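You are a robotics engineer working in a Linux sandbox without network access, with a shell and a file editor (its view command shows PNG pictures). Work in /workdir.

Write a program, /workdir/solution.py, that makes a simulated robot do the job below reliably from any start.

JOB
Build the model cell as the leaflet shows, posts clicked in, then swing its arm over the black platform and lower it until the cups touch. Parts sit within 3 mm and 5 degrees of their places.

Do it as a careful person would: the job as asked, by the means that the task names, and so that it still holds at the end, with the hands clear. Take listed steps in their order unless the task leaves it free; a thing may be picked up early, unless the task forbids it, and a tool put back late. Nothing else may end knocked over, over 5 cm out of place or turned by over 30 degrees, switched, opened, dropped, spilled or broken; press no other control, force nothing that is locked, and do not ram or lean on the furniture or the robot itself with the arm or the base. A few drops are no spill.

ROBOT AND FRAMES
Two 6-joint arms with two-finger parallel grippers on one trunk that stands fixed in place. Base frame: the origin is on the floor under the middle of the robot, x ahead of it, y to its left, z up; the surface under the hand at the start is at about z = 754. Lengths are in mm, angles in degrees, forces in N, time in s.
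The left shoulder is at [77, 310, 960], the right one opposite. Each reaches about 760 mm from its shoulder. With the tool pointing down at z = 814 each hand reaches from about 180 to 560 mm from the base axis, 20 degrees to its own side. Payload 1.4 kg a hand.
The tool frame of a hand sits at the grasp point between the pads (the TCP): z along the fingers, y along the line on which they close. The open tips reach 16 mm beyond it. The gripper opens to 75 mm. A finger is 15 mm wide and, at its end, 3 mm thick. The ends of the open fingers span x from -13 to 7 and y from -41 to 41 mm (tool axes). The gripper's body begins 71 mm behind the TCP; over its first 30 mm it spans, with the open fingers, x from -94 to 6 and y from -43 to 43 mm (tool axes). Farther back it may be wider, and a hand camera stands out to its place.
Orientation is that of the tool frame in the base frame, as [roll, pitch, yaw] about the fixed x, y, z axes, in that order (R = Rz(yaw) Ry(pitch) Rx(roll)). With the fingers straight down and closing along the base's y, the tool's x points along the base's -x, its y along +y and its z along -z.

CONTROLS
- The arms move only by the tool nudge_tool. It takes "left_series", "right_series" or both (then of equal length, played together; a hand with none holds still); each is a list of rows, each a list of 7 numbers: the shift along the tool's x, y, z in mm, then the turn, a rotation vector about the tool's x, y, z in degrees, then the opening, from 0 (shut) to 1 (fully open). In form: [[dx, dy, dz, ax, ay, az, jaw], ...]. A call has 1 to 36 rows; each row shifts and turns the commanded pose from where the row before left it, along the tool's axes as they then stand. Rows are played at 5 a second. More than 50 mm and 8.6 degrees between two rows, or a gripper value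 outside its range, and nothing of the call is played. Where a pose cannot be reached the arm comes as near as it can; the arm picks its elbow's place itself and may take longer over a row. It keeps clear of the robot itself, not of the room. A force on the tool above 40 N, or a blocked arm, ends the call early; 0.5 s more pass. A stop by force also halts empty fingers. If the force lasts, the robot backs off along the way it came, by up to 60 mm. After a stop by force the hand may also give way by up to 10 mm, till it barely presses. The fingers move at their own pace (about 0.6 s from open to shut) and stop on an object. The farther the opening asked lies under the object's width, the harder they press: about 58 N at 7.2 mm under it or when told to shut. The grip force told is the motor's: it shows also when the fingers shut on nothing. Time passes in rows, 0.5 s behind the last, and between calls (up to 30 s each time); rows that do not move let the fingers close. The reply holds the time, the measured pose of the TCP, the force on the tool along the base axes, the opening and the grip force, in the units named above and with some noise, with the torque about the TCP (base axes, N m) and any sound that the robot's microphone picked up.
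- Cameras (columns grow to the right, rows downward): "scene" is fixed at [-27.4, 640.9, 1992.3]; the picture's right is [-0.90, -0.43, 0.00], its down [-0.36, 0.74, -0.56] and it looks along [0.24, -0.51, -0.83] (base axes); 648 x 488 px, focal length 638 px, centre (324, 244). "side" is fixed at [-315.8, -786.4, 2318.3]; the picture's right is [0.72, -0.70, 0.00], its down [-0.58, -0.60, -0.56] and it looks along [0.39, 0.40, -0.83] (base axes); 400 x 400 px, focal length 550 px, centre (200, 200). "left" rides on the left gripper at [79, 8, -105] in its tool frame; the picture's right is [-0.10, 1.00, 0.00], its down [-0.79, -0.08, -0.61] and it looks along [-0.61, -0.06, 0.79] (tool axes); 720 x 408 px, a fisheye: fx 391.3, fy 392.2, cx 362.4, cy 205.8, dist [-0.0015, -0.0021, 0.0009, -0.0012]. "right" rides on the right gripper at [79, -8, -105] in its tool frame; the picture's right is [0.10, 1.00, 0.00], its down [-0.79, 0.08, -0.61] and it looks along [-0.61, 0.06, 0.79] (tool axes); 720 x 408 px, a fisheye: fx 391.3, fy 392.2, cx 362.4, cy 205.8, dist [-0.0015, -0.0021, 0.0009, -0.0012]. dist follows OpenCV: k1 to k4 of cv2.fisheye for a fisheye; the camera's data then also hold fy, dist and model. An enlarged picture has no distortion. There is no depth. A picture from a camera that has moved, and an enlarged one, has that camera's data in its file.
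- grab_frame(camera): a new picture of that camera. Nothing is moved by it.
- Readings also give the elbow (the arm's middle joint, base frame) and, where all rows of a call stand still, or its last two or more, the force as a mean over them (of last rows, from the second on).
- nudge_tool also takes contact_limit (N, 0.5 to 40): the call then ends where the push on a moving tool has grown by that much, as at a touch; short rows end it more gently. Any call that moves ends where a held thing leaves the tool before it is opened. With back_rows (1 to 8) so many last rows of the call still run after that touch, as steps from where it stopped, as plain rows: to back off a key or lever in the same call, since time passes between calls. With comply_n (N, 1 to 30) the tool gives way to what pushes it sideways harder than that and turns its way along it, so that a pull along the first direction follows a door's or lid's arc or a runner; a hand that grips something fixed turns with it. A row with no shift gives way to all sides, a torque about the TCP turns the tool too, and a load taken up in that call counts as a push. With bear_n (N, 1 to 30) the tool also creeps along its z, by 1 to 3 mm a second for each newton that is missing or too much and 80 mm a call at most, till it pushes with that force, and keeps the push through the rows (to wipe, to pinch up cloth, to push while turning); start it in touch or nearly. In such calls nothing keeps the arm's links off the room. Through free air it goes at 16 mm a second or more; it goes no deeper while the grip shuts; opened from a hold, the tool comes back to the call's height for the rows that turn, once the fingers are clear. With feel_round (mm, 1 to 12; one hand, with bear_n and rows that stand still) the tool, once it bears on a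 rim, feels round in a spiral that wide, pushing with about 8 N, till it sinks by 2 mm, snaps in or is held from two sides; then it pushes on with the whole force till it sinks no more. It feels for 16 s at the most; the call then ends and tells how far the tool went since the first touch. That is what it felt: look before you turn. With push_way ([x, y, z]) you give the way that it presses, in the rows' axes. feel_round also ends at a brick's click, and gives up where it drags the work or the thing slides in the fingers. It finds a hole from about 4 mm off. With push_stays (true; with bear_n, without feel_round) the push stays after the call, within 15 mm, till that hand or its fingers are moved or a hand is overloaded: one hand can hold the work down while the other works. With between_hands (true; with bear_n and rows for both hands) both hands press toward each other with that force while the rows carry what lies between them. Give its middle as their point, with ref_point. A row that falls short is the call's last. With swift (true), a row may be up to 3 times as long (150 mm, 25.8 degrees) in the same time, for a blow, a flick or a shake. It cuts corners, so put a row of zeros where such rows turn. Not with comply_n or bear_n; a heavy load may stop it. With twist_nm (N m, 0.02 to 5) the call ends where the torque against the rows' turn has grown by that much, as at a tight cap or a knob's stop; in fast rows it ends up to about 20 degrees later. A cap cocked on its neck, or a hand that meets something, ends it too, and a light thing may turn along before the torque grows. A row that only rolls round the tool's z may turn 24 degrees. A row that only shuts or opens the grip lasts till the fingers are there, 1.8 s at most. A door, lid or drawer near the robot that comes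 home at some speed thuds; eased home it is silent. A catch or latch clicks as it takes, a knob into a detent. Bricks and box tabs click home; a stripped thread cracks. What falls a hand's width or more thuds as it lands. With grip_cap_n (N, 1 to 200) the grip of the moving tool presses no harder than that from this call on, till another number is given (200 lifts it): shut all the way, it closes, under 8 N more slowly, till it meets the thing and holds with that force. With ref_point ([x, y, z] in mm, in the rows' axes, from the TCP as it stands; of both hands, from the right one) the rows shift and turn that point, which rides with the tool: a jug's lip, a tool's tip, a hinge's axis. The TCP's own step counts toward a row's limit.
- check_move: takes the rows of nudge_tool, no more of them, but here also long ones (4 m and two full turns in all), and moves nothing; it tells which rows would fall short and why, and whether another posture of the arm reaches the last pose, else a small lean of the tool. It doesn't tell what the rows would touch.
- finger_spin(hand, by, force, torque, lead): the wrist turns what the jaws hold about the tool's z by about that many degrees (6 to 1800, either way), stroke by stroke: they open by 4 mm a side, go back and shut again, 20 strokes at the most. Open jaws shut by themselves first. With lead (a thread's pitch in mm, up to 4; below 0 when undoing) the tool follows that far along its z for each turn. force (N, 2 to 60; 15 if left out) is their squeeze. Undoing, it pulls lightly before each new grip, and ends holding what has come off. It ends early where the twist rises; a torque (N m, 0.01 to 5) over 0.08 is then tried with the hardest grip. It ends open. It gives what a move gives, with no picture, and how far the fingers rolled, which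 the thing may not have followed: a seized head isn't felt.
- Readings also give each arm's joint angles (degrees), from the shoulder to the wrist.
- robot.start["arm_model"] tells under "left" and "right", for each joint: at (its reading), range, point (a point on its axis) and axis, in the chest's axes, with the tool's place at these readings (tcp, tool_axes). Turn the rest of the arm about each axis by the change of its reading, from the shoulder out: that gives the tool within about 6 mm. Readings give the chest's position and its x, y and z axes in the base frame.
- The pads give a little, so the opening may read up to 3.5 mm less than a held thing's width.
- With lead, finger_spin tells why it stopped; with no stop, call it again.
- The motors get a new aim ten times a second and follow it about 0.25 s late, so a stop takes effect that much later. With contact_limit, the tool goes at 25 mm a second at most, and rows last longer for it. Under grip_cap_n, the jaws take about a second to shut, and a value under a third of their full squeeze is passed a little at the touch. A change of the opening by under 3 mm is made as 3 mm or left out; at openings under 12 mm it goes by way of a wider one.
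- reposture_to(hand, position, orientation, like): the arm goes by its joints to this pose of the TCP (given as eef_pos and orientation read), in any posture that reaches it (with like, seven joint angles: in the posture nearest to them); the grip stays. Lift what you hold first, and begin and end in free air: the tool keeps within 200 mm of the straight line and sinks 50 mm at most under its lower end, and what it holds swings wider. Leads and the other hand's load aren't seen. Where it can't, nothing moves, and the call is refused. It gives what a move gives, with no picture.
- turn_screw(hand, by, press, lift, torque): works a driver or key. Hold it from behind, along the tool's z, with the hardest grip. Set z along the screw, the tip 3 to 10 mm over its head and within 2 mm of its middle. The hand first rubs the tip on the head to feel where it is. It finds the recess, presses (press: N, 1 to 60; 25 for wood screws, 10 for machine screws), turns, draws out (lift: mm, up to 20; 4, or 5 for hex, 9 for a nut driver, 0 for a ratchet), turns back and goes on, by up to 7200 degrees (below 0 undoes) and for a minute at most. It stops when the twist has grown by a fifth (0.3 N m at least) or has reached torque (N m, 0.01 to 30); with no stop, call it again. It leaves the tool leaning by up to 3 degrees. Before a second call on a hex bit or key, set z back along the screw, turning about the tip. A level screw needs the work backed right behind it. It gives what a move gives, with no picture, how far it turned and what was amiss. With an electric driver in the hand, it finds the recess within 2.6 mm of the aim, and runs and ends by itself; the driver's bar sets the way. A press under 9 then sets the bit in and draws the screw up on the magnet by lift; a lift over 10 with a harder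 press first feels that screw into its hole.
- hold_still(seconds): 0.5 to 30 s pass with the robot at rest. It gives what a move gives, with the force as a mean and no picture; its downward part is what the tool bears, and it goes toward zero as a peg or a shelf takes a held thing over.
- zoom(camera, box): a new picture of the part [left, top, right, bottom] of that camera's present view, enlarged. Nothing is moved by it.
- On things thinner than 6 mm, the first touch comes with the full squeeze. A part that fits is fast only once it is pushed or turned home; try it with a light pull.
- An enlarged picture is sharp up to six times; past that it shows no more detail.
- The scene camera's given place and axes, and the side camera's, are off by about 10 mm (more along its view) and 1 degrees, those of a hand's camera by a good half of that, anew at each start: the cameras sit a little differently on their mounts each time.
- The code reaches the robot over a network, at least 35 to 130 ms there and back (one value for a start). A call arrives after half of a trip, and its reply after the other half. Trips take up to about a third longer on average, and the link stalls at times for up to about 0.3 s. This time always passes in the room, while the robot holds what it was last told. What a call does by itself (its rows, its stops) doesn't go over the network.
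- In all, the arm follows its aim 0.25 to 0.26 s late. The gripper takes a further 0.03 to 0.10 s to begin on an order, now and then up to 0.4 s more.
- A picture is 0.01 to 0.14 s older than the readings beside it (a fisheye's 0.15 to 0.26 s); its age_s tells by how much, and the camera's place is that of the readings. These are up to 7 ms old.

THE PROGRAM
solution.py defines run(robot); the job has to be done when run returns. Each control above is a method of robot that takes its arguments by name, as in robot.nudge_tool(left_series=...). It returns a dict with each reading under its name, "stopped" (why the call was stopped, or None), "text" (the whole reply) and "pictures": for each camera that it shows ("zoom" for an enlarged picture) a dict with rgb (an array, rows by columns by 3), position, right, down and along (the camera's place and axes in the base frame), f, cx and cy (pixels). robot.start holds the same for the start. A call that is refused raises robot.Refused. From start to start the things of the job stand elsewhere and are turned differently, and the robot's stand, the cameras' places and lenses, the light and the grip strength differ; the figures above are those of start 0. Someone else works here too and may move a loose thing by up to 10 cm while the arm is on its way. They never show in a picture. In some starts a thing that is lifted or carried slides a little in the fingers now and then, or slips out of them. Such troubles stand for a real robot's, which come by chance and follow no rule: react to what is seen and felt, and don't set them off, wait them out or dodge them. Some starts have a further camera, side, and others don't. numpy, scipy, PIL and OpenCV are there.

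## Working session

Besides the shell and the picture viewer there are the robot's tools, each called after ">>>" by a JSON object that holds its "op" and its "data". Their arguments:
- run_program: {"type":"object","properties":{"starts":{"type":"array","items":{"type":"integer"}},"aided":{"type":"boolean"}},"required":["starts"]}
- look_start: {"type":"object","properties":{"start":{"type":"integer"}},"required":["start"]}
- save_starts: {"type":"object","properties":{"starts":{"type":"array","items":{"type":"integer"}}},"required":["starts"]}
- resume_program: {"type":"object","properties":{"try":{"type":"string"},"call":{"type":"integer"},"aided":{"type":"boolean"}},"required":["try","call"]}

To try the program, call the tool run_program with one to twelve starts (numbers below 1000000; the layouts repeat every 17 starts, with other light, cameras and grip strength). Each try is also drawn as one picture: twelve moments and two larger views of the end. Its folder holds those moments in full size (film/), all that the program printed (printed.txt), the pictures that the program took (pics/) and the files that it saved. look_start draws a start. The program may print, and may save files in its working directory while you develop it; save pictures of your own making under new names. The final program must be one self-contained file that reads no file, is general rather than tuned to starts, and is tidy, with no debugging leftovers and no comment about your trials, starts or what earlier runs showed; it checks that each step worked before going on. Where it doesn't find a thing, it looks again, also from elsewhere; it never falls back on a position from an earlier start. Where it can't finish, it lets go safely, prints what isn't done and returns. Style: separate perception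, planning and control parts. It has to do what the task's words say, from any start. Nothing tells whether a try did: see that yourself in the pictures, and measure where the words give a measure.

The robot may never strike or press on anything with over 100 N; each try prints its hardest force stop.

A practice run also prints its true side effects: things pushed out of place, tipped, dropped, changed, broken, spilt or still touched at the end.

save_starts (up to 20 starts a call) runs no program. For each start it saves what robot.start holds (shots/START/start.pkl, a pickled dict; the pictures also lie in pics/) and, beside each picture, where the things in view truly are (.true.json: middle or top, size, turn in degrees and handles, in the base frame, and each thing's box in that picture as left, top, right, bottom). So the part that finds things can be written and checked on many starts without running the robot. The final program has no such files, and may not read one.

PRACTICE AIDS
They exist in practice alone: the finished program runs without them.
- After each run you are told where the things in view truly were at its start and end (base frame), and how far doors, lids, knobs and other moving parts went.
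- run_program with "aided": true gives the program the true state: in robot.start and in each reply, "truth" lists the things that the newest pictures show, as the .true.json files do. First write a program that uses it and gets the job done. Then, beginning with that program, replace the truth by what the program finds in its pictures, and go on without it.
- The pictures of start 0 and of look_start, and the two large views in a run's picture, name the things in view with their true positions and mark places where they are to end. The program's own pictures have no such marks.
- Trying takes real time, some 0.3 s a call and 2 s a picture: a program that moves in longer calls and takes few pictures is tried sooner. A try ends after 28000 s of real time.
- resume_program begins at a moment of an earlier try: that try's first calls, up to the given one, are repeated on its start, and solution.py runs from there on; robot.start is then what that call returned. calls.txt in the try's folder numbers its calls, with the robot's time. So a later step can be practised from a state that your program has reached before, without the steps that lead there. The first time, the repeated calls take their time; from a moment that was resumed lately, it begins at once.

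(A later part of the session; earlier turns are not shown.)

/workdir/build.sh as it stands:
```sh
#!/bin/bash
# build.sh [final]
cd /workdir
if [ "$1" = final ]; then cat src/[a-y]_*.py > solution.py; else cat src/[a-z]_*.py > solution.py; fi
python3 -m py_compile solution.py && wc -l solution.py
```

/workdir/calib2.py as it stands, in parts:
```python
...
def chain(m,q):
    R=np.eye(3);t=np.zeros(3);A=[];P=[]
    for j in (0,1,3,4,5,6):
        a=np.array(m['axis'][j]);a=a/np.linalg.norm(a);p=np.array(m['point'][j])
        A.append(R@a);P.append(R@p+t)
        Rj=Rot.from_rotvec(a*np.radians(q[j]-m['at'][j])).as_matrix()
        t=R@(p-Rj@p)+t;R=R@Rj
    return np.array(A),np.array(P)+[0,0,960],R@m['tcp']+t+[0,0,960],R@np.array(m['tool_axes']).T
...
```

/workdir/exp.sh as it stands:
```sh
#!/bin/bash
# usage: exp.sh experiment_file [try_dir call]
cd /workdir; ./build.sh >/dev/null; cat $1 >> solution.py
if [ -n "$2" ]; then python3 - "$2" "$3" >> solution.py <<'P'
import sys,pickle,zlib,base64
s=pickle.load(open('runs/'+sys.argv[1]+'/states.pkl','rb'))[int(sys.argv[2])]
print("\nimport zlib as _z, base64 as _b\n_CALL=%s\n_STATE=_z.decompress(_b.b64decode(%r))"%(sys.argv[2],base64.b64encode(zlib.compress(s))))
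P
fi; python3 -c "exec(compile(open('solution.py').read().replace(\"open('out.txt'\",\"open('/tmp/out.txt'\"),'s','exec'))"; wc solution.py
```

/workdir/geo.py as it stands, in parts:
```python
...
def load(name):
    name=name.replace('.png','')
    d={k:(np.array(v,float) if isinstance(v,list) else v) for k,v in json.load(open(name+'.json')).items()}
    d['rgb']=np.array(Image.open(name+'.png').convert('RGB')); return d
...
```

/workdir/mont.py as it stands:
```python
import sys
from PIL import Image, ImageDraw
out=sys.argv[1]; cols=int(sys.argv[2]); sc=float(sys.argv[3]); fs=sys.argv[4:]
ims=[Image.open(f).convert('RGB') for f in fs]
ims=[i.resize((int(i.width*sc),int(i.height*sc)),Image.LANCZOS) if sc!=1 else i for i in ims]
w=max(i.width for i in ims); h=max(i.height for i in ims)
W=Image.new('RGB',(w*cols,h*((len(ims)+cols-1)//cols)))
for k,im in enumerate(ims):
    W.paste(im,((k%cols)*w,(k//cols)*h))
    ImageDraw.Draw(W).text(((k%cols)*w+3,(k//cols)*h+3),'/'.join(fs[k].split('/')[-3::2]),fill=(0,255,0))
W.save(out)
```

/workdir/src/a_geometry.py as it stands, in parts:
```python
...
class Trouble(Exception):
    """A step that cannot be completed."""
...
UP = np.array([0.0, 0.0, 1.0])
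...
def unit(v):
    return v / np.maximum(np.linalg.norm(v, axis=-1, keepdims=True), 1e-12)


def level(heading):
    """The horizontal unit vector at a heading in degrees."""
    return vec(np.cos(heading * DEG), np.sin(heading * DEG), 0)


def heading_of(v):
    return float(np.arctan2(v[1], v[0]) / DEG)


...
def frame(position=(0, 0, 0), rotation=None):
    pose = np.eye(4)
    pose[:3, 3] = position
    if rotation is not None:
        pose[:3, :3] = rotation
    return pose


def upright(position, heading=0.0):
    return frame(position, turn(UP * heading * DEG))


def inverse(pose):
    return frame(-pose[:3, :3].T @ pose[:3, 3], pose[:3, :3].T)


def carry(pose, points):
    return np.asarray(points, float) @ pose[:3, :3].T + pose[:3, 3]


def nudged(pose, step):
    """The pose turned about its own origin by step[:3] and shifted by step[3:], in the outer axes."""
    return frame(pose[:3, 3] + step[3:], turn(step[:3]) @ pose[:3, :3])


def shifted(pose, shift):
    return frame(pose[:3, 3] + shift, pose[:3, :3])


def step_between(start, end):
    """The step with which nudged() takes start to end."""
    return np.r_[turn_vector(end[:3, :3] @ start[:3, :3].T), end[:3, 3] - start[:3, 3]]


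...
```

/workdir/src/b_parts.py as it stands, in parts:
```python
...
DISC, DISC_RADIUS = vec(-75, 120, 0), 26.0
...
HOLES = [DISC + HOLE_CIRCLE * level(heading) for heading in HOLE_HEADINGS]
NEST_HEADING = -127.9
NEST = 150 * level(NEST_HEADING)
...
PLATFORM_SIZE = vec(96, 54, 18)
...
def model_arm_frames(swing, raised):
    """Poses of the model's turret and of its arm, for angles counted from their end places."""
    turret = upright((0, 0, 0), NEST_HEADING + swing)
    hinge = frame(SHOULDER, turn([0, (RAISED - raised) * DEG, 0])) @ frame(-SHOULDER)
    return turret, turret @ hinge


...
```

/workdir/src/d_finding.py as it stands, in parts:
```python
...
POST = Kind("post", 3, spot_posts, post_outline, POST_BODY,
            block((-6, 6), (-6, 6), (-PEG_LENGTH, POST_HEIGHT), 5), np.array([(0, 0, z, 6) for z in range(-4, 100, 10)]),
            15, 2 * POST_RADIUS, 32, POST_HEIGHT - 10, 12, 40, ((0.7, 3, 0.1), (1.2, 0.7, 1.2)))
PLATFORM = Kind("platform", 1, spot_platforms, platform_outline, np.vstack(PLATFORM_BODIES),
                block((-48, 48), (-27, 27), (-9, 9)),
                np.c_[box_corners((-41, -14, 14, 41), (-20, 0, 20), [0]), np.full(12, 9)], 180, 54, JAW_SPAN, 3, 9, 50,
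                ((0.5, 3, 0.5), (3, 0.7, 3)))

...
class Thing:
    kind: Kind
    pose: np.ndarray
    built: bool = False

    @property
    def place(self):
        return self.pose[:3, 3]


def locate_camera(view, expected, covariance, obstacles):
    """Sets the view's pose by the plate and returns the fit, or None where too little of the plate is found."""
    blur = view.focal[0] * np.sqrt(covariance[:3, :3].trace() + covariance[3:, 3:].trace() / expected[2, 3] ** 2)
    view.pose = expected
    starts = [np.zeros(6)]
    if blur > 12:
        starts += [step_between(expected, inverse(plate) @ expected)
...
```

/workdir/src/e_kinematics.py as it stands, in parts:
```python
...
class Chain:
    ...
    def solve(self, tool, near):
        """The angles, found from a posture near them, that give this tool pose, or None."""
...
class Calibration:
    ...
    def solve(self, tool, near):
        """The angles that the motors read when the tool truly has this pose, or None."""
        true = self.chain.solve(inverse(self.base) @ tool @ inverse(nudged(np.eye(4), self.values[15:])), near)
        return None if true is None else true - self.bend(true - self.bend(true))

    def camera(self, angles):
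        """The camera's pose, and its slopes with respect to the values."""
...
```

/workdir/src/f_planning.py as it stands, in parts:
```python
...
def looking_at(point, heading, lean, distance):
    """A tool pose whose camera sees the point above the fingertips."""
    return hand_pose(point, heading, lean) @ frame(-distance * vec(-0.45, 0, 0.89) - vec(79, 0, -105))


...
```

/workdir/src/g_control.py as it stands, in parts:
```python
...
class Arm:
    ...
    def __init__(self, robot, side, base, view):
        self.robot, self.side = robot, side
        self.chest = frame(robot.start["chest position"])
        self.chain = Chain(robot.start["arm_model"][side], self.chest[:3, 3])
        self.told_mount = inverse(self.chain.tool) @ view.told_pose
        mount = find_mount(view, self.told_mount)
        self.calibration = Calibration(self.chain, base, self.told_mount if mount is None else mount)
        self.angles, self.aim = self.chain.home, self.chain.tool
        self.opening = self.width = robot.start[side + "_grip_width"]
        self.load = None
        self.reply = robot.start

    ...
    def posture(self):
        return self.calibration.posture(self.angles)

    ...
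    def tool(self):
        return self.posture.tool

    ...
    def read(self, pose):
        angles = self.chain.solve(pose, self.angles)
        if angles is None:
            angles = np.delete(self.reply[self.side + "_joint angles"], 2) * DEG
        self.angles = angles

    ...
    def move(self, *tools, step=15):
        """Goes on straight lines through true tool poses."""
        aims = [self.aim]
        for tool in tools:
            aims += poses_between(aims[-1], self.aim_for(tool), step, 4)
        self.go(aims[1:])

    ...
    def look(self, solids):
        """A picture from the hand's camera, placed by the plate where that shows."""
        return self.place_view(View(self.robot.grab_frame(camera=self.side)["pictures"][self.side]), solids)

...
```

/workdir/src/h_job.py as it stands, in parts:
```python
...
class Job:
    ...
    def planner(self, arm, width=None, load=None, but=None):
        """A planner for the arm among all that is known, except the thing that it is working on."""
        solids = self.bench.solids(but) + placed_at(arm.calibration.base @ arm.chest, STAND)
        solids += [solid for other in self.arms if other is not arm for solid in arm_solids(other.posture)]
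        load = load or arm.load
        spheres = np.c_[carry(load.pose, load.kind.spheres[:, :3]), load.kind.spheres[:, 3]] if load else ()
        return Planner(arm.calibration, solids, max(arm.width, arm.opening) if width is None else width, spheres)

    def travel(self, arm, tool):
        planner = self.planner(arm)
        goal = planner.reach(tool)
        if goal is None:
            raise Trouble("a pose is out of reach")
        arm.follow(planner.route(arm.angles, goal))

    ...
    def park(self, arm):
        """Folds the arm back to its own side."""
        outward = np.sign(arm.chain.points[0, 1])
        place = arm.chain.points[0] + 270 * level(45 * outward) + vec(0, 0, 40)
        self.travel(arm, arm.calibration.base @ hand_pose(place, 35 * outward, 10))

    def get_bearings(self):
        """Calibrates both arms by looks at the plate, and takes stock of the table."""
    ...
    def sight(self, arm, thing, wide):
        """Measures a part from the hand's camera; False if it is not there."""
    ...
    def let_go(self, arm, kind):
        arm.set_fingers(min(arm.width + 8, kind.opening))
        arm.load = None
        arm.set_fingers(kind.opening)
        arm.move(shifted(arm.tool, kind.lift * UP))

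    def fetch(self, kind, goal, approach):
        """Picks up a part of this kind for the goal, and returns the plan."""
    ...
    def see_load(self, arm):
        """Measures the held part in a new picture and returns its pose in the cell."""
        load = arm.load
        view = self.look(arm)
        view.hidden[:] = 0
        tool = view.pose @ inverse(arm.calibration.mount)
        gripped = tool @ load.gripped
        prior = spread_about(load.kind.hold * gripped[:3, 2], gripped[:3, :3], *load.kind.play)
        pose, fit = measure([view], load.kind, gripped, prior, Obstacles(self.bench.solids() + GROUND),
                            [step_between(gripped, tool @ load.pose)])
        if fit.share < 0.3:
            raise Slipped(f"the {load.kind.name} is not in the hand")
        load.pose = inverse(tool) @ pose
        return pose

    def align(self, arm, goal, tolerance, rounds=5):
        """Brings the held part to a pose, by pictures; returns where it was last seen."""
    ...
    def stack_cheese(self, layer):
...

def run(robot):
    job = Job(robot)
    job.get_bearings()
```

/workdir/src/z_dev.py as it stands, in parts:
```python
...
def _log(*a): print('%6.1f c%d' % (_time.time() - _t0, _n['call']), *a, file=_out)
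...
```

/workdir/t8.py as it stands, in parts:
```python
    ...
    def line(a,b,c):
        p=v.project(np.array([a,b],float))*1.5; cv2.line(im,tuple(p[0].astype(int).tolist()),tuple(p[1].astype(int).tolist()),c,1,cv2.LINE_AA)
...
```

View /workdir/v/a.png

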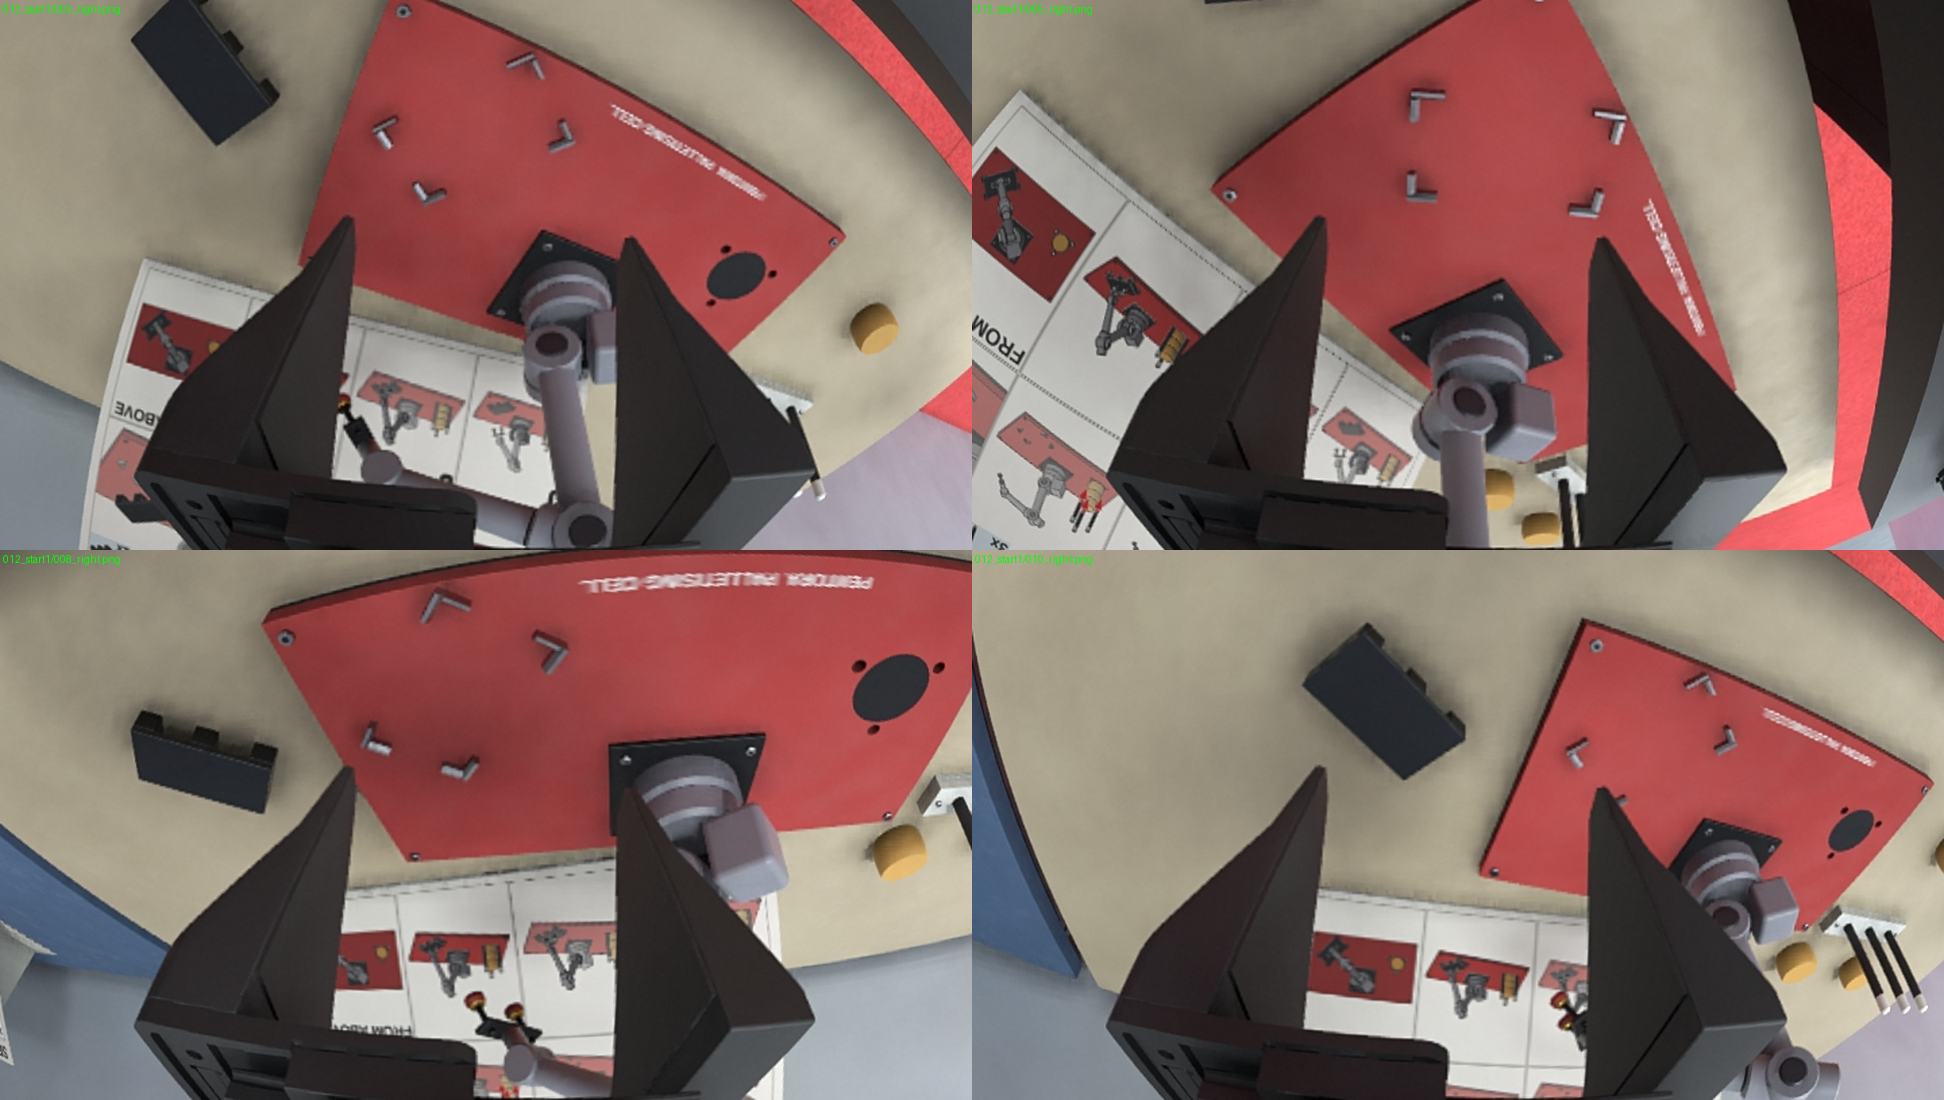

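```bash
cd /workdir && python3 - <<'E'
def sub(f,a,b,n=1):
    s=open(f).read(); assert a in s,(f,a); open(f,'w').write(s.replace(a,b) if n==0 else s.replace(a,b,n))
sub('src/g_control.py','''    @property
    def reading(self):''','''    @property
    def aimed(self):
        """The true pose that the present command stands for."""
        return self.calibration.posture(self.chain.solve(self.aim, self.angles)).tool

    @property
    def snapped(self):
        return any(line.startswith("heard") and ("snap" in line or "click" in line) for line in self.reply["text"].splitlines())

    @property
    def reading(self):''')
sub('src/d_finding.py',"((0.7, 3, 0.1), (1.2, 0.7, 1.2))","((0.7, 3, 0.1), (0.8, 0.8, 2.5))")
sub('src/d_finding.py',"((0.5, 3, 0.5), (3, 0.7, 3))","((0.5, 1.5, 0.7), (2, 0.8, 2))")
sub('src/h_job.py',"        view.hidden[:] = 0\n","        if load.kind is not PLATFORM:\n            view.hidden[:] = 0\n")
sub('src/h_job.py','''

def run(robot):
    job = Job(robot)
    job.get_bearings()
''','''
    def sink(self, arm, goal, free):
        """Sets the held part down lightly, each time nearer its goal, until it is less than free mm above it."""
        seen, clear = self.see_load(arm), 0.0
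        for _ in range(16):
            miss, aimed = step_between(seen, goal), arm.aimed
            low = nudged(seen, miss * (0.7, 0.7, 0.7, 0.55, 0.55, 0)) @ inverse(seen) @ aimed
            low[2, 3] = arm.tool[2, 3] + miss[5]
            down = [shifted(low, height * UP) for height in (11, 8, 5.5, 3.5, 1.5, 0)]
            rock = [shifted(low, 3.5 * level(heading)) for heading in (0, 180, 90, 270)]
            arm.move(shifted(aimed, clear * UP), *down, *rock, low)
            seen, clear = self.see_load(arm), 7.0
            if seen[2, 3] - goal[2, 3] < free:
                return seen
        raise Trouble(f"the {arm.load.kind.name} does not go into its place")

    def press_home(self, arm, seated):
        """Pushes straight down, harder step by step; returns whether the part snapped in before it slid in the fingers."""
        for lead in range(20, 70, 8):
            arm.move(shifted(seated, -lead * UP), step=5)
            if arm.snapped or arm.tool[2, 3] < seated[2, 3] - 4:
                break
        snapped = arm.snapped
        arm.move(shifted(seated, (arm.tool[2, 3] - seated[2, 3]) * UP), step=10)
        return snapped

    def fit_post(self, hole):
        outward = unit(hole - DISC)
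        approach = 30 * UP + 16 * outward
        plan = self.fetch(POST, frame(hole), approach)
        arm = plan.arm
        self.travel(arm, shifted(plan.put, approach) @ inverse(arm.load.pose))
        self.align(arm, shifted(plan.put, 17 * UP + 3.5 * outward), 3, rounds=1)
        seen = self.sink(arm, shifted(plan.put, 3 * UP), 4.5)
        if not self.press_home(arm, upright(seen[:3, 3] * (1, 1, 0) + 2 * UP, heading_of(seen[:, 0])) @ inverse(seen) @ arm.tool):
            raise Trouble("a post does not click in")
        self.let_go(arm, POST)
        self.bench.things.append(Thing(POST, frame(hole), built=True))

    def seat_platform(self):
        goal = upright(NEST + PLATFORM_SIZE[2] / 2 * UP, NEST_HEADING + 90)
        plan = self.fetch(PLATFORM, goal, 30 * UP)
        arm = plan.arm
        self.travel(arm, shifted(plan.put, 30 * UP) @ inverse(arm.load.pose))
        self.align(arm, shifted(plan.put, 15 * UP), 2, rounds=2)
        seen = self.sink(arm, shifted(plan.put, -3 * UP), 5.5)
        arm.move(arm.tool)
        self.let_go(arm, PLATFORM)
        thing = Thing(PLATFORM, plan.put, built=True)
        self.bench.things.append(thing)
        self.sight(arm, thing, wide=False)


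def run(robot):
    job = Job(robot)
    job.get_bearings()
    for layer in range(3):
        job.stack_cheese(layer)
    for hole in HOLES:
        job.fit_post(hole)
    job.seat_platform()
    for arm in job.arms:
        job.park(arm)
''')
E
./build.sh
```

```text
1618 solution.py
```

>>> {"op": "run_program", "data": {"starts": [1,0], "aided": true}}

```text
start 1: the program ran to its end; ended at 89 s after 36 calls; force stops 0; side effects: none; picture: runs/016_start1/film.png
truly, at the start (base frame, mm): model platform middle [378.0, -370.0, 749.0], turned -37.0 degrees; model cheese middle [349.0, 251.0, 755.0], turned -124.0 degrees; model cheese middle [564.0, 147.0, 755.0], turned 50.0 degrees; model cheese middle [575.0, 295.0, 755.0], turned -65.0 degrees; magazine post middle [490.0, 268.0, 808.0], turned -90.0 degrees; magazine post middle [490.0, 220.0, 808.0], turned -90.0 degrees; magazine post middle [490.0, 172.0, 808.0], turned -90.0 degrees; model arm middle [458.0, -96.0, 907.0], turned to 35.0 degrees (shut -6.0, open 40.0); model arm turret middle [446.0, -65.0, 803.0], turned to 70.0 degrees (shut -25.0, open 85.0); model cell leaflet middle [649.0, -191.0, 873.0], turned -84.0 degrees
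truly, at the end (base frame, mm): model platform middle [378.0, -370.0, 749.0], turned -37.0 degrees; model cheese middle [413.0, 262.0, 755.0], turned -121.0 degrees; model cheese middle [383.0, 46.0, 769.0], turned -23.0 degrees; model cheese middle [575.0, 295.0, 755.0], turned -65.0 degrees; magazine post middle [490.0, 268.0, 808.0], turned -90.0 degrees; magazine post middle [490.0, 220.0, 808.0], turned -90.0 degrees; magazine post middle [490.0, 172.0, 808.0], turned -90.0 degrees; model arm turret middle [446.0, -65.0, 803.0], turned to 70.0 degrees (shut -25.0, open 85.0); model arm middle [458.0, -96.0, 907.0], turned to 35.0 degrees (shut -6.0, open 40.0); model cell leaflet middle [649.0, -191.0, 873.0], turned -84.0 degrees
truly, parts that move: model arm turns from -6 (shut) to 40 (open) degrees: 35 at the start, 35 to 35 on the way, 35 at the end; model arm turret turns from -25 (shut) to 85 (open) degrees: 70 at the start, 70 to 70 on the way, 70 at the end
tion.py", line 1257, in travel
    arm.follow(planner.route(arm.angles, goal))
    ~~~~~~~~~~^^^^^^^^^^^^^^^^^^^^^^^^^^^^^^^^^
  File "solution.py", line 1144, in follow
    self.go(aims[1:], rest=1)
    ~~~~~~~^^^^^^^^^^^^^^^^^^
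  File "solution.py", line 1134, in go
    raise Halted(f"the {self.side} arm did not get through its move")
<run_path>.Halted: the left arm did not get through its move

start 0: the program ran to its end; ended at 383 s after 191 calls; force stops 0; side effects: none; picture: runs/016_start0/film.png
truly, at the start (base frame, mm): model platform middle [381.0, -465.0, 749.0], turned -178.0 degrees; model cheese middle [195.0, -236.0, 755.0], turned -136.0 degrees; model cheese middle [277.0, 269.0, 755.0], turned 27.0 degrees; model cheese middle [344.0, 83.0, 755.0], turned 153.0 degrees; magazine post middle [440.0, 168.0, 808.0], turned -90.0 degrees; magazine post middle [440.0, 120.0, 808.0], turned -90.0 degrees; magazine post middle [440.0, 72.0, 808.0], turned -90.0 degrees; model arm middle [408.0, -196.0, 907.0], turned to 35.0 degrees (shut -6.0, open 40.0); model arm turret middle [396.0, -165.0, 803.0], turned to 70.0 degrees (shut -25.0, open 85.0); model cell leaflet middle [707.0, -275.0, 873.0], turned -93.0 degrees
truly, at the end (base frame, mm): model platform middle [381.0, -465.0, 749.0], turned -178.0 degrees; model cheese middle [195.0, -236.0, 755.0], turned -136.0 degrees; model cheese middle [319.0, -55.0, 799.0], turned -3.0 degrees; model cheese middle [320.0, -56.0, 769.0], turned 138.0 degrees; magazine post middle [440.0, 168.0, 808.0], turned -90.0 degrees; magazine post middle [440.0, 120.0, 808.0], turned -90.0 degrees; magazine post middle [440.0, 72.0, 808.0], turned -90.0 degrees; model arm turret middle [396.0, -165.0, 803.0], turned to 70.0 degrees (shut -25.0, open 85.0); model arm middle [408.0, -196.0, 907.0], turned to 35.0 degrees (shut -6.0, open 40.0)
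truly, parts that move: model arm turns from -6 (shut) to 40 (open) degrees: 35 at the start, 35 to 35 on the way, 35 at the end; model arm turret turns from -25 (shut) to 85 (open) degrees: 70 at the start, 70 to 70 on the way, 70 at the end
 line 1616, in run
    else: _run(robot)
          ~~~~^^^^^^^
  File "solution.py", line 1520, in run
    job.stack_cheese(layer)
    ~~~~~~~~~~~~~~~~^^^^^^^
  File "solution.py", line 1455, in stack_cheese
    plan = self.fetch(CHEESE, goal, 30 * UP)
  File "solution.py", line 1421, in fetch
    raise Trouble(f"no {kind.name} could be picked up")
<run_path>.Trouble: no cheese could be picked up
```

```bash
cd /workdir; awk '/plan /{f=1} f' runs/016_start1/out.txt | grep -v " plate \|^  File\|^    " | cut -c8-220 | head -40; echo ======;  awk '/plan /{f=1} f' runs/016_start0/out.txt | grep "plan\|measure\|TROU\|heard\|stock" | cut -c8-170 | head -70
```

```text
c20  plan cheese [-96. 324.   1.] (188, 'left', 0, -30, 75) t3.6
c20   route 2 clear 81..38 q [ 13.  24. 110.  50.  92. -16.] t0.0
c21    play l 12  p[-101.8  327.5   85.7] h-30 l0 err [-1.2  0.8  1.2] r0.2 F [-1.  0.  0.] w 74.9
c22   measure cheese [-96.3 326.3   2.4] h-0.0 tilt [ 0. -0.] x [ 0.  0. -0.] [-0.3  2.3  1.4] sh 0.98 n 133
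c22   measure cheese [-96.3 326.3   2.5] h-0.0 tilt [ 0. -0.] x [ 0.  0. -0.] [-0.3 -1.7  1.5] sh 0.98 n 133
c22  stock [('ch', -96.0, 326.0), ('ch', 120.0, 220.0), ('ch', 132.0, 368.0), ('po', 44.0, 248.0), ('po', 44.0, 344.0), ('po', 48.0, 300.0), ('pl', -68.0, -292.0)] t0.0
c23    play l 4  p[-100.4  328.4   49. ] h-30 l0 err [ 0.5 -0.6  1. ] r0.4 F [-0. -0.  1.] w 74.9
c24   measure cheese [-96.3 326.3   2.4] h-0.0 tilt [ 0. -0.] x [0. 0. 0.] [0. 0. 0.] sh 0.00 n 0
c25    play l 3  p[-101.5  328.4   85.5] h-30 l0 err [-0.8  0.4 -3.6] r0.3 F [ 0.  1. -1.] w 74.9
c25  plan cheese [-96. 326.   2.] (190, 'left', 0, -15, 75) t3.9
c25   route 2 clear 39..41 q [ 11.  24. 109.  50.  92.  -3.] t0.0
c26    play l 4  p[-101.5  328.    85.5] h-15 l0 err [-0.1  0.3 -0.3] r0.3 F [ 1. -0. -0.] w 74.9
c27   measure cheese [-96.3 326.3   2.4] h-0.0 tilt [ 0. -0.] x [0. 0. 0.] [0. 0. 0.] sh 0.00 n 0
c27  stock [('ch', 120.0, 220.0), ('ch', 132.0, 368.0), ('po', 44.0, 248.0), ('po', 44.0, 344.0), ('po', 48.0, 300.0), ('pl', -68.0, -292.0), ('ch', -36.0, 340.0)] t0.0
c27  plan cheese [120. 220.   1.] (163, 'left', 20, 15, -60) t3.6
c27   route 4 clear 40..20 q [ 20.  57.  53.  57. 103.  34.] t1.1
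c28    play l 16  p[100.5 216.1  86.4] h15 l20 err [-0.3  1.3  2.1] r0.4 F [-1.  1. -0.] w 74.9
c29   measure cheese [119.1 221.9   1.3] h0.0 tilt [-0. -0.] x [ 0. -0.  0.] [-0.9  1.9  0.3] sh 0.93 n 129
c29   measure cheese [119.1 221.9   1.3] h0.0 tilt [-0. -0.] x [ 0. -0.  0.] [-0.9  1.9  0.3] sh 0.93 n 129
c29  stock [('ch', 119.0, 222.0), ('ch', 132.0, 368.0), ('po', 44.0, 248.0), ('po', 44.0, 344.0), ('po', 48.0, 300.0), ('pl', -68.0, -292.0), ('ch', -36.0, 340.0)] t0.0
c30    play l 4  p[106.1 217.8  48.9] h15 l20 err [-0.1 -0.7  1.8] r0.2 F [-1.  1.  1.] w 74.9
c31   measure cheese [119.1 224.1   0.6] h0.0 tilt [ 0. -0.] x [0. 0. 0.] [ 0.   2.1 -0.7] sh 0.99 n 136
c32    play l 6  p[113.1 222.    6.6] h15 l20 err [-0.2 -0.5  1.7] r0.4 F [-2.  1.  0.] w 74.9
c33    play l 3  p[114.1 222.1   5.5] h15 l20 err [ 0.5 -0.9  2.3] r0.4 F [ 0. -0.  1.] w 74.9
c34    play l 0  p[113.5 222.4   3.9] h15 l20 err [-0.1 -0.6  0.7] r0.0 F [ 0.  1. -0.] w 49.3
c35    play l 6  p[111.  222.   45.4] h15 l19 err [-2.5 -0.3 -8.2] r1.0 F [ 1. -1. -1.] w 49.3
c35   route 4 clear 20..25 q [ 38.  33. 106.  26.  84. -19.] t0.4
c36    play l 18  p[-75.7 125.9  47.2] h-60 l20 err [0. 0. 0.] r0.0 F [1. 0. 1.] w 0.0 stopped in row 19 (left hand): the held thing left the tool; the commanded pose is now the measured one
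c36 TROUBLE Halted the left arm did not get through its move
c36 Traceback (most recent call last):
th>.Halted: the left arm did not get through its move

c36 end
======
c20  plan cheese [-52. 260.   1.] (193, 'right', 0, 90, 75) t5.5
c22   measure cheese [-51.5 259.6   2. ] h-0.0 tilt [-0.  0.] x [-0. -0. -0.] [ 0.5 -0.4  1. ] sh 0.84 n 114
c22   measure cheese [-51.5 259.6   2. ] h-0.0 tilt [-0.  0.] x [-0. -0. -0.] [ 0.5 -0.4  1. ] sh 0.84 n 114
c22  stock [('ch', -51.0, 260.0), ('ch', -200.0, -64.0), ('ch', -116.0, 448.0), ('po', 44.0, 296.0), ('po', 44.0, 344.0), ('po', 44.0, 248.0), ('pl', -16.0, -288.0
c24   measure cheese [-51.4 258.8   2. ] h-0.0 tilt [-0. -0.] x [ 0. -0.  0.] [ 0.1 -0.8 -0.1] sh 0.87 n 122
c31   measure cheese [-74.6 116.8  38.2] h75.2 tilt [0.4 0.3] x [-0.  0.  0.] [-0.3 -1.2  0.2] sh 0.68 n 94
c35   measure cheese [-72.9 118.5  17. ] h75.0 tilt [-0.  -0.1] x [0. 0. 0.] [-0.3 -1.7  0.4] sh 0.70 n 97
c40   measure cheese [-73.4 120.8  19. ] h74.9 tilt [ 0.1 -0. ] x [ 0.   0.1 -0. ] [-0.3 -1.5  0.4] sh 0.66 n 92
c45   measure cheese [-74.5 121.4  18.1] h75.0 tilt [ 0.1 -0.1] x [ 0.   0.1 -0. ] [-0.3 -1.5  0.3] sh 0.64 n 89
c50   measure cheese [-73.6 118.9  17.9] h75.0 tilt [0.1 0.1] x [0. 0. 0.] [-0.3 -1.6  0.4] sh 0.65 n 91
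c53   measure cheese [-74.  119.3  17.7] h74.9 tilt [0.1 0. ] x [0.  0.1 0. ] [-0.3 -1.6  0.4] sh 0.69 n 96
c57   measure cheese [-74.8 118.8  16.5] h-0.0 tilt [0. 0.] x [-0.  0. -0.] [-0.8 -0.5  1.5] sh 0.94 n 131
c57  plan cheese [-200.  -64.    1.] (112, 'right', -10, 0, 90) t3.7
c59   measure cheese [-199.9  -59.9    1.5] h0.0 tilt [ 0. -0.] x [0. 0. 0.] [0.1 4.1 0.5] sh 0.58 n 77
c59   measure cheese [-199.9  -59.8    1.4] h0.0 tilt [ 0. -0.] x [0. 0. 0.] [-3.9  0.2  0.4] sh 0.57 n 76
c59  stock [('ch', -200.0, -60.0), ('ch', -116.0, 448.0), ('po', 44.0, 296.0), ('po', 44.0, 344.0), ('po', 44.0, 248.0), ('pl', -16.0, -288.0)] t0.0
c61   measure cheese [-200.2  -60.6    1.7] h0.0 tilt [ 0. -0.] x [0. 0. 0.] [-0.3 -0.7  0.2] sh 0.26 n 34
c62  plan cheese [-200.  -60.    1.] (128, 'right', -10, 0, 90) t4.5
c64   measure cheese [-200.3  -60.2    2.6] h-0.0 tilt [ 0. -0.] x [ 0.  0. -0.] [-0.4 -0.4  1.1] sh 0.53 n 70
c64   measure cheese [-200.2  -60.2    2.1] h-0.0 tilt [ 0. -0.] x [ 0.  0. -0.] [-4.3 -0.4  1.1] sh 0.51 n 68
c64  stock [('ch', -200.0, -60.0), ('ch', -116.0, 448.0), ('po', 44.0, 296.0), ('po', 44.0, 344.0), ('po', 44.0, 248.0), ('pl', -16.0, -288.0)] t0.0
c64  plan cheese [-116.  448.    1.] (168, 'left', 20, -60, -90) t3.9
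c67   measure cheese [-116.9  444.2    1.6] h-0.0 tilt [-0. -0.] x [ 0. -0. -0.] [-0.9 -3.8  0.6] sh 0.97 n 134
c67   measure cheese [-116.9  444.1    1.6] h-0.0 tilt [-0. -0.] x [ 0. -0. -0.] [-0.9  8.1  0.6] sh 0.95 n 131
c67  stock [('ch', -117.0, 444.0), ('po', 44.0, 296.0), ('po', 44.0, 344.0), ('po', 44.0, 248.0), ('pl', -16.0, -288.0)] t0.0
c69   measure cheese [-116.7  444.2    1.4] h0.0 tilt [-0. -0.] x [ 0. -0.  0.] [ 0.2  0.  -0.2] sh 0.98 n 135
c74   measure cheese [-74.3 121.3  70.2] h-89.9 tilt [-0. -0.] x [0. 0. 0.] [ 0.  -0.4 -1.1] sh 0.64 n 87
c80   measure cheese [-74.9 118.4  46.9] h-89.9 tilt [ 0.1 -0.1] x [-0.  0.  0.] [-0.  -0.6 -1.2] sh 0.54 n 74
c85   measure cheese [-76.  119.8  47.7] h-89.9 tilt [ 0.3 -0.3] x [-0. -0.  0.] [-0.1 -0.8 -1.2] sh 0.55 n 75
c90   measure cheese [-76.  119.9  46.7] h-89.9 tilt [ 0.2 -0.2] x [-0.  0.  0.] [-0.1 -0.9 -1.2] sh 0.54 n 74
c92   measure cheese [-75.4 119.9  47.8] h-90.0 tilt [ 0.3 -0.3] x [-0.  0.  0.] [-0.1 -0.8 -1.2] sh 0.54 n 74
c96   measure cheese [-75.6 121.3  46.2] h0.0 tilt [-0.  0.] x [-0. -0.  0.] [-0.3  1.4  1.2] sh 0.84 n 91
c98  stock [('po', 44.0, 296.0), ('po', 44.0, 344.0), ('po', 44.0, 248.0), ('pl', -16.0, -288.0)] t0.1
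c100  stock [('po', 44.0, 296.0), ('po', 44.0, 344.0), ('po', 44.0, 248.0), ('pl', -16.0, -288.0)] t0.0
c102  stock [('po', 44.0, 296.0), ('po', 44.0, 344.0), ('po', 44.0, 248.0), ('pl', -16.0, -288.0)] t0.1
c104  stock [('po', 44.0, 296.0), ('po', 44.0, 344.0), ('po', 44.0, 248.0), ('pl', -16.0, -288.0)] t0.0
c106  stock [('po', 44.0, 296.0), ('po', 44.0, 344.0), ('po', 44.0, 248.0), ('pl', -16.0, -288.0)] t0.0
c108  stock [('po', 44.0, 296.0), ('po', 44.0, 344.0), ('po', 44.0, 248.0), ('pl', -16.0, -288.0), ('ch', -204.0, -36.0)] t0.0
c108  plan cheese [-204.  -36.    1.] (126, 'right', -10, 0, 90) t2.9
c111   measure cheese [-202.   -36.9    1. ] h0.0 tilt [ 0. -0.] x [0. 0. 0.] [ 2.  -0.9  0. ] sh 0.01 n 1
c111   measure cheese [-200.1  -60.6    1.8] h0.0 tilt [ 0. -0.] x [0. 0. 0.] [-4.1  3.4  0.8] sh 0.46 n 61
c111  stock [('po', 44.0, 296.0), ('po', 44.0, 344.0), ('po', 44.0, 248.0), ('pl', -16.0, -288.0), ('ch', -204.0, -36.0)] t0.0
c113  stock [('po', 44.0, 296.0), ('po', 44.0, 344.0), ('po', 44.0, 248.0), ('pl', -16.0, -288.0)] t0.1
c116  stock [('po', 44.0, 296.0), ('po', 44.0, 344.0), ('po', 44.0, 248.0), ('pl', -16.0, -288.0)] t0.0
c118  stock [('po', 44.0, 296.0), ('po', 44.0, 344.0), ('po', 44.0, 248.0), ('pl', -16.0, -288.0)] t0.1
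c120  stock [('po', 44.0, 296.0), ('po', 44.0, 344.0), ('po', 44.0, 248.0), ('pl', -16.0, -288.0)] t0.0
c122  stock [('po', 44.0, 296.0), ('po', 44.0, 344.0), ('po', 44.0, 248.0), ('pl', -16.0, -288.0)] t0.0
c124  stock [('po', 44.0, 296.0), ('po', 44.0, 344.0), ('po', 44.0, 248.0), ('pl', -16.0, -288.0), ('ch', -204.0, -36.0)] t0.1
c124  plan cheese [-204.  -36.    1.] (127, 'right', -10, 0, 90) t3.6
c127   measure cheese [-201.8  -37.     1. ] h0.0 tilt [ 0. -0.] x [0. 0. 0.] [ 2.2 -1.   0. ] sh 0.01 n 1
c127   measure cheese [-200.   -60.1    1.7] h-0.0 tilt [-0. -0.] x [ 0. -0. -0.] [-4.   3.9  0.7] sh 0.53 n 70
c127  stock [('po', 44.0, 296.0), ('po', 44.0, 344.0), ('po', 44.0, 248.0), ('pl', -16.0, -288.0), ('ch', -204.0, -36.0)] t0.0
c129  stock [('po', 44.0, 296.0), ('po', 44.0, 344.0), ('po', 44.0, 248.0), ('pl', -16.0, -288.0)] t0.1
c132  stock [('po', 44.0, 296.0), ('po', 44.0, 344.0), ('po', 44.0, 248.0), ('pl', -16.0, -288.0)] t0.0
c134  stock [('po', 44.0, 296.0), ('po', 44.0, 344.0), ('po', 44.0, 248.0), ('pl', -16.0, -288.0)] t0.1
c136  stock [('po', 44.0, 296.0), ('po', 44.0, 344.0), ('po', 44.0, 248.0), ('pl', -16.0, -288.0)] t0.0
c138  stock [('po', 44.0, 296.0), ('po', 44.0, 344.0), ('po', 44.0, 248.0), ('pl', -16.0, -288.0)] t0.1
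c140  stock [('po', 44.0, 296.0), ('po', 44.0, 344.0), ('po', 44.0, 248.0), ('pl', -16.0, -288.0), ('ch', -204.0, -40.0)] t0.1
c140  plan cheese [-204.  -40.    1.] (127, 'right', -10, 0, 90) t3.6
c143   measure cheese [-203.9  -40.2    1. ] h-0.0 tilt [ 0. -0.] x [ 0.  0. -0.] [ 0.1 -0.2  0. ] sh 0.01 n 1
c143  stock [('po', 44.0, 296.0), ('po', 44.0, 344.0), ('po', 44.0, 248.0), ('pl', -16.0, -288.0), ('ch', -204.0, -40.0)] t0.0
c145  stock [('po', 44.0, 296.0), ('po', 44.0, 344.0), ('po', 44.0, 248.0), ('pl', -16.0, -288.0)] t0.1
c148  stock [('po', 44.0, 296.0), ('po', 44.0, 344.0), ('po', 44.0, 248.0), ('pl', -16.0, -288.0)] t0.0
c150  stock [('po', 44.0, 296.0), ('po', 44.0, 344.0), ('po', 44.0, 248.0), ('pl', -16.0, -288.0)] t0.1
c152  stock [('po', 44.0, 296.0), ('po', 44.0, 344.0), ('po', 44.0, 248.0), ('pl', -16.0, -288.0)] t0.1
c154  stock [('po', 44.0, 296.0), ('po', 44.0, 344.0), ('po', 44.0, 248.0), ('pl', -16.0, -288.0)] t0.0
c156  stock [('po', 44.0, 296.0), ('po', 44.0, 344.0), ('po', 44.0, 248.0), ('pl', -16.0, -288.0), ('ch', -204.0, -44.0)] t0.0
c156  plan cheese [-204.  -44.    1.] (127, 'right', -10, 0, 90) t3.4
c159   measure cheese [-199.9  -59.9    1.7] h0.0 tilt [ 0. -0.] x [0. 0. 0.] [  4.1 -15.9   0.7] sh 0.49 n 65
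c159   measure cheese [-199.8  -60.     1.6] h0.0 tilt [-0. -0.] x [ 0. -0.  0.] [-3.8  0.   0.6] sh 0.49 n 65
```

```bash
cd /workdir && python3 mont.py v/a.png 2 0.6 runs/016_start0/fit_059.jpg runs/016_start0/fit_061.jpg runs/016_start0/fit_085.jpg runs/016_start0/fit_096.jpg; sed -n '/c57  plan/,/c64/p' runs/016_start0/out.txt | cut -c8-150 | grep -v stock
```

```text
c57  plan cheese [-200.  -64.    1.] (112, 'right', -10, 0, 90) t3.7
c57   route 4 clear 24..11 q [ 15.   4. 138.  49.  87.  16.] t1.9
c58    play r 26  p[-197.8  -66.1   84.8] h-0 l-10 err [ 0.  -2.1 -0. ] r0.3 F [ 0. -0.  1.] w 74.8
c59   plate sh 0.99 n 147 rot [-0.01 -0.2  -0.18] tcp [ 2.7 -0.2 -0.4]
c59   measure cheese [-199.9  -59.9    1.5] h0.0 tilt [ 0. -0.] x [0. 0. 0.] [0.1 4.1 0.5] sh 0.58 n 77
c59   measure cheese [-199.9  -59.8    1.4] h0.0 tilt [ 0. -0.] x [0. 0. 0.] [-3.9  0.2  0.4] sh 0.57 n 76
c60    play r 4  p[-200.5  -61.2   47.4] h0 l-10 err [ 0.5 -1.3 -0.1] r0.2 F [ 0. -1.  0.] w 74.8
c61   plate sh 0.99 n 106 rot [-0.02  0.1  -0.07] tcp [-0.1 -0.3 -0.3]
c61   measure cheese [-200.2  -60.6    1.7] h0.0 tilt [ 0. -0.] x [0. 0. 0.] [-0.3 -0.7  0.2] sh 0.26 n 34
c62    play r 3  p[-198.9  -62.1   85.7] h0 l-10 err [-1.7 -0.4 -1.4] r0.4 F [-0. -0. -1.] w 74.8
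c62  plan cheese [-200.  -60.    1.] (128, 'right', -10, 0, 90) t4.5
c62   route 2 clear 13..14 q [ 17.   4. 138.  49.  86.  17.] t0.0
c63    play r 2  p[-198.5  -61.4   85.6] h0 l-10 err [-0.8 -1.5  0.3] r0.2 F [-0.  0. -1.] w 74.8
c64   plate sh 0.99 n 149 rot [-0.05  0.02 -0.11] tcp [ 1.  -0.1 -0.2]
```

View /workdir/v/a.png

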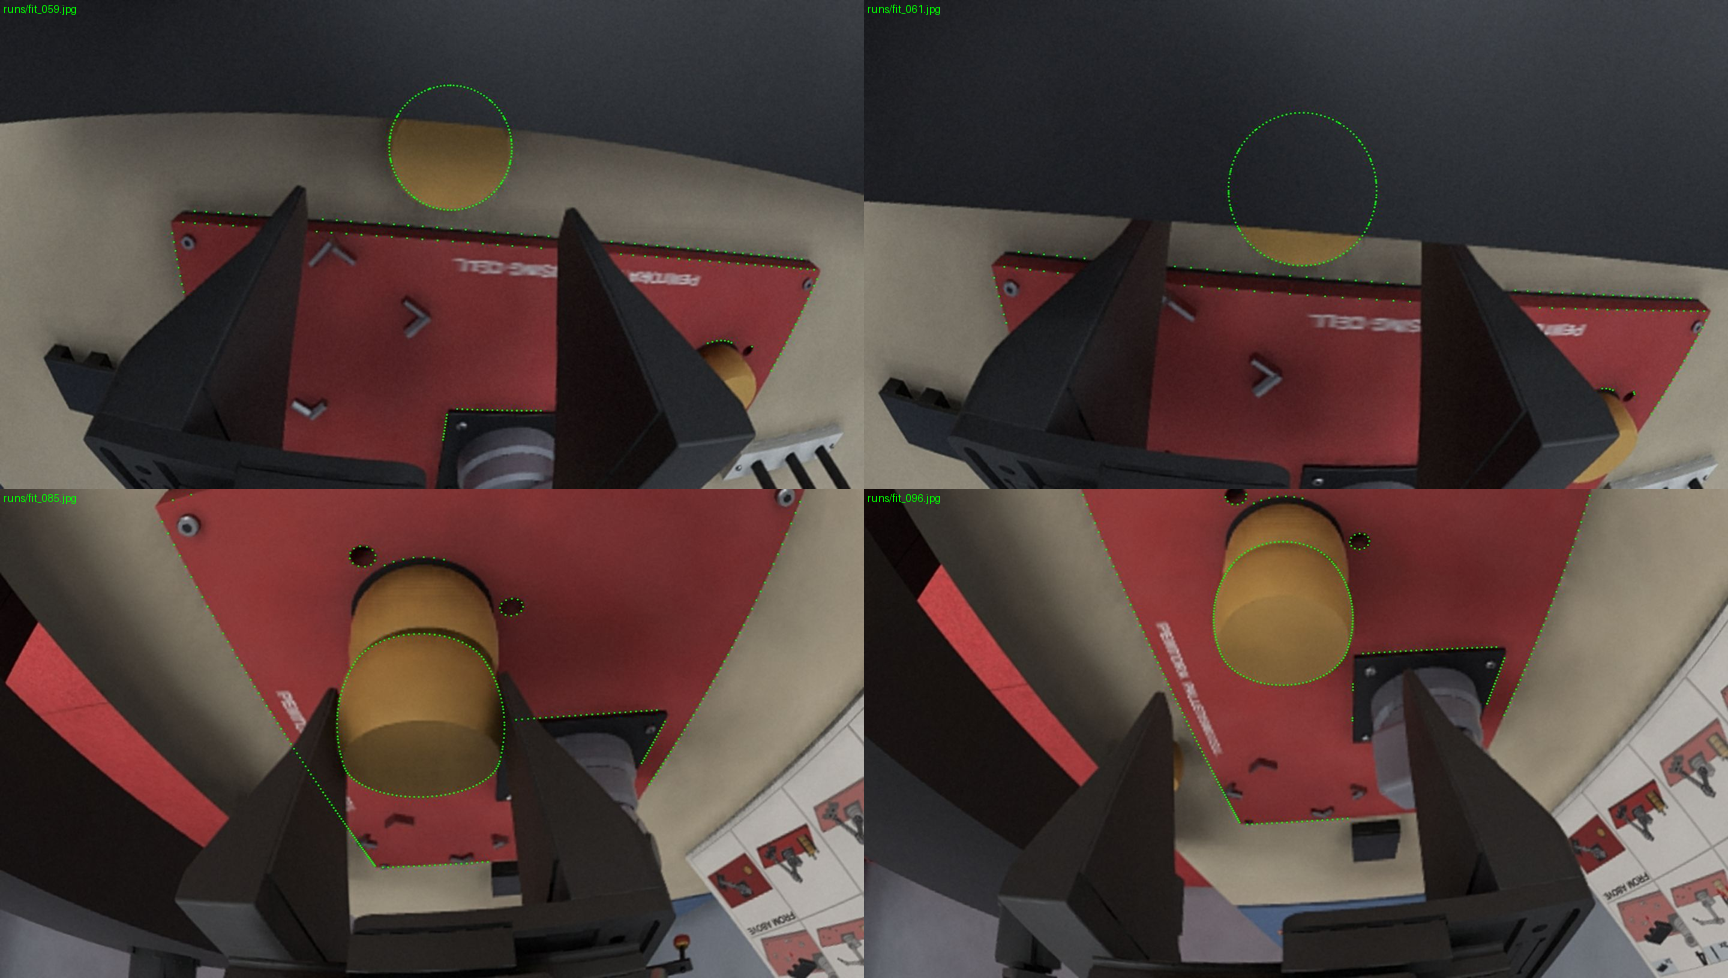

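```bash
cd /workdir
cat > e5.py <<'E'

def experiment(job):
    job.get_bearings()
    arm = job.arms[1]
    _, fr = model_arm_frames(70, 35)
    for p, heading, lean, dist in (((90, 0, 150), 20, 10, 240), ((90, 0, 150), 60, 10, 240), ((100, 0, 150), 100, 15, 220), ((93, 0, 160), 122, 15, 200),
                                ((110, 0, 130), 32, 40, 230), ((60, 0, 130), 32, 35, 300), ((130, 0, 120), 80, 40, 200), ((60, 0, 150), -10, 25, 280), ((60,0,170), 32, -15, 230)):
        tool = looking_at(carry(fr, p), heading, lean, dist)
        room = job.planner(arm).room([tool]); _log('room', room)
        if room and room > 20:
            job.travel(arm, tool); job.look(arm)
E
./exp.sh e5.py
```

```text
 1629  9234 77347 solution.py
```

>>> {"op": "run_program", "data": {"starts": [2], "aided": true}}

```text
start 2: the program ran to its end; ended at 5 s after 1 calls; force stops 0; side effects: none; picture: runs/017_start2/film.png
truly, at the start (base frame, mm): model platform middle [299.0, -465.0, 749.0], turned -131.0 degrees; model cheese middle [571.0, 146.0, 755.0], turned -88.0 degrees; model cheese middle [326.0, 212.0, 755.0], turned 40.0 degrees; model cheese middle [236.0, 265.0, 755.0], turned -63.0 degrees; magazine post middle [490.0, 218.0, 808.0], turned -90.0 degrees; magazine post middle [490.0, 170.0, 808.0], turned -90.0 degrees; magazine post middle [490.0, 122.0, 808.0], turned -90.0 degrees; model arm middle [458.0, -146.0, 907.0], turned to 35.0 degrees (shut -6.0, open 40.0); model arm turret middle [446.0, -115.0, 803.0], turned to 70.0 degrees (shut -25.0, open 85.0); model cell leaflet middle [709.0, -128.0, 873.0], turned -103.0 degrees
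truly, at the end (base frame, mm): model platform middle [299.0, -465.0, 749.0], turned -131.0 degrees; model cheese middle [571.0, 146.0, 755.0], turned -88.0 degrees; model cheese middle [326.0, 212.0, 755.0], turned 40.0 degrees; model cheese middle [236.0, 265.0, 755.0], turned -63.0 degrees; magazine post middle [490.0, 218.0, 808.0], turned -90.0 degrees; magazine post middle [490.0, 170.0, 808.0], turned -90.0 degrees; magazine post middle [490.0, 122.0, 808.0], turned -90.0 degrees; model arm middle [458.0, -146.0, 907.0], turned to 35.0 degrees (shut -6.0, open 40.0); model arm turret middle [446.0, -115.0, 803.0], turned to 70.0 degrees (shut -25.0, open 85.0); model cell leaflet middle [709.0, -128.0, 873.0], turned -103.0 degrees
truly, parts that move: model arm turns from -6 (shut) to 40 (open) degrees: 35 at the start, 35 to 35 on the way, 35 at the end; model arm turret turns from -25 (shut) to 85 (open) degrees: 70 at the start, 70 to 70 on the way, 70 at the end
^^^^^^^^^^^^^^^^^^^^^^^^^^^^
  File "solution.py", line 1541, in g
    _snap(); _n['call'] += 1; r = f(**kw)
                                  ~^^^^^^
           ~~~~~~~~~~~~^^
Refused: 1.0013333333333332 is not a number from 0 to 1
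```

```bash
cd /workdir && sed -i 's/self.opening = self.width = robot.start\[side + "_grip_width"\]/self.opening, self.width = JAW_SPAN, robot.start[side + "_grip_width"]/' src/g_control.py && ./exp.sh e5.py
```

```text
 1629  9234 77356 solution.py
```

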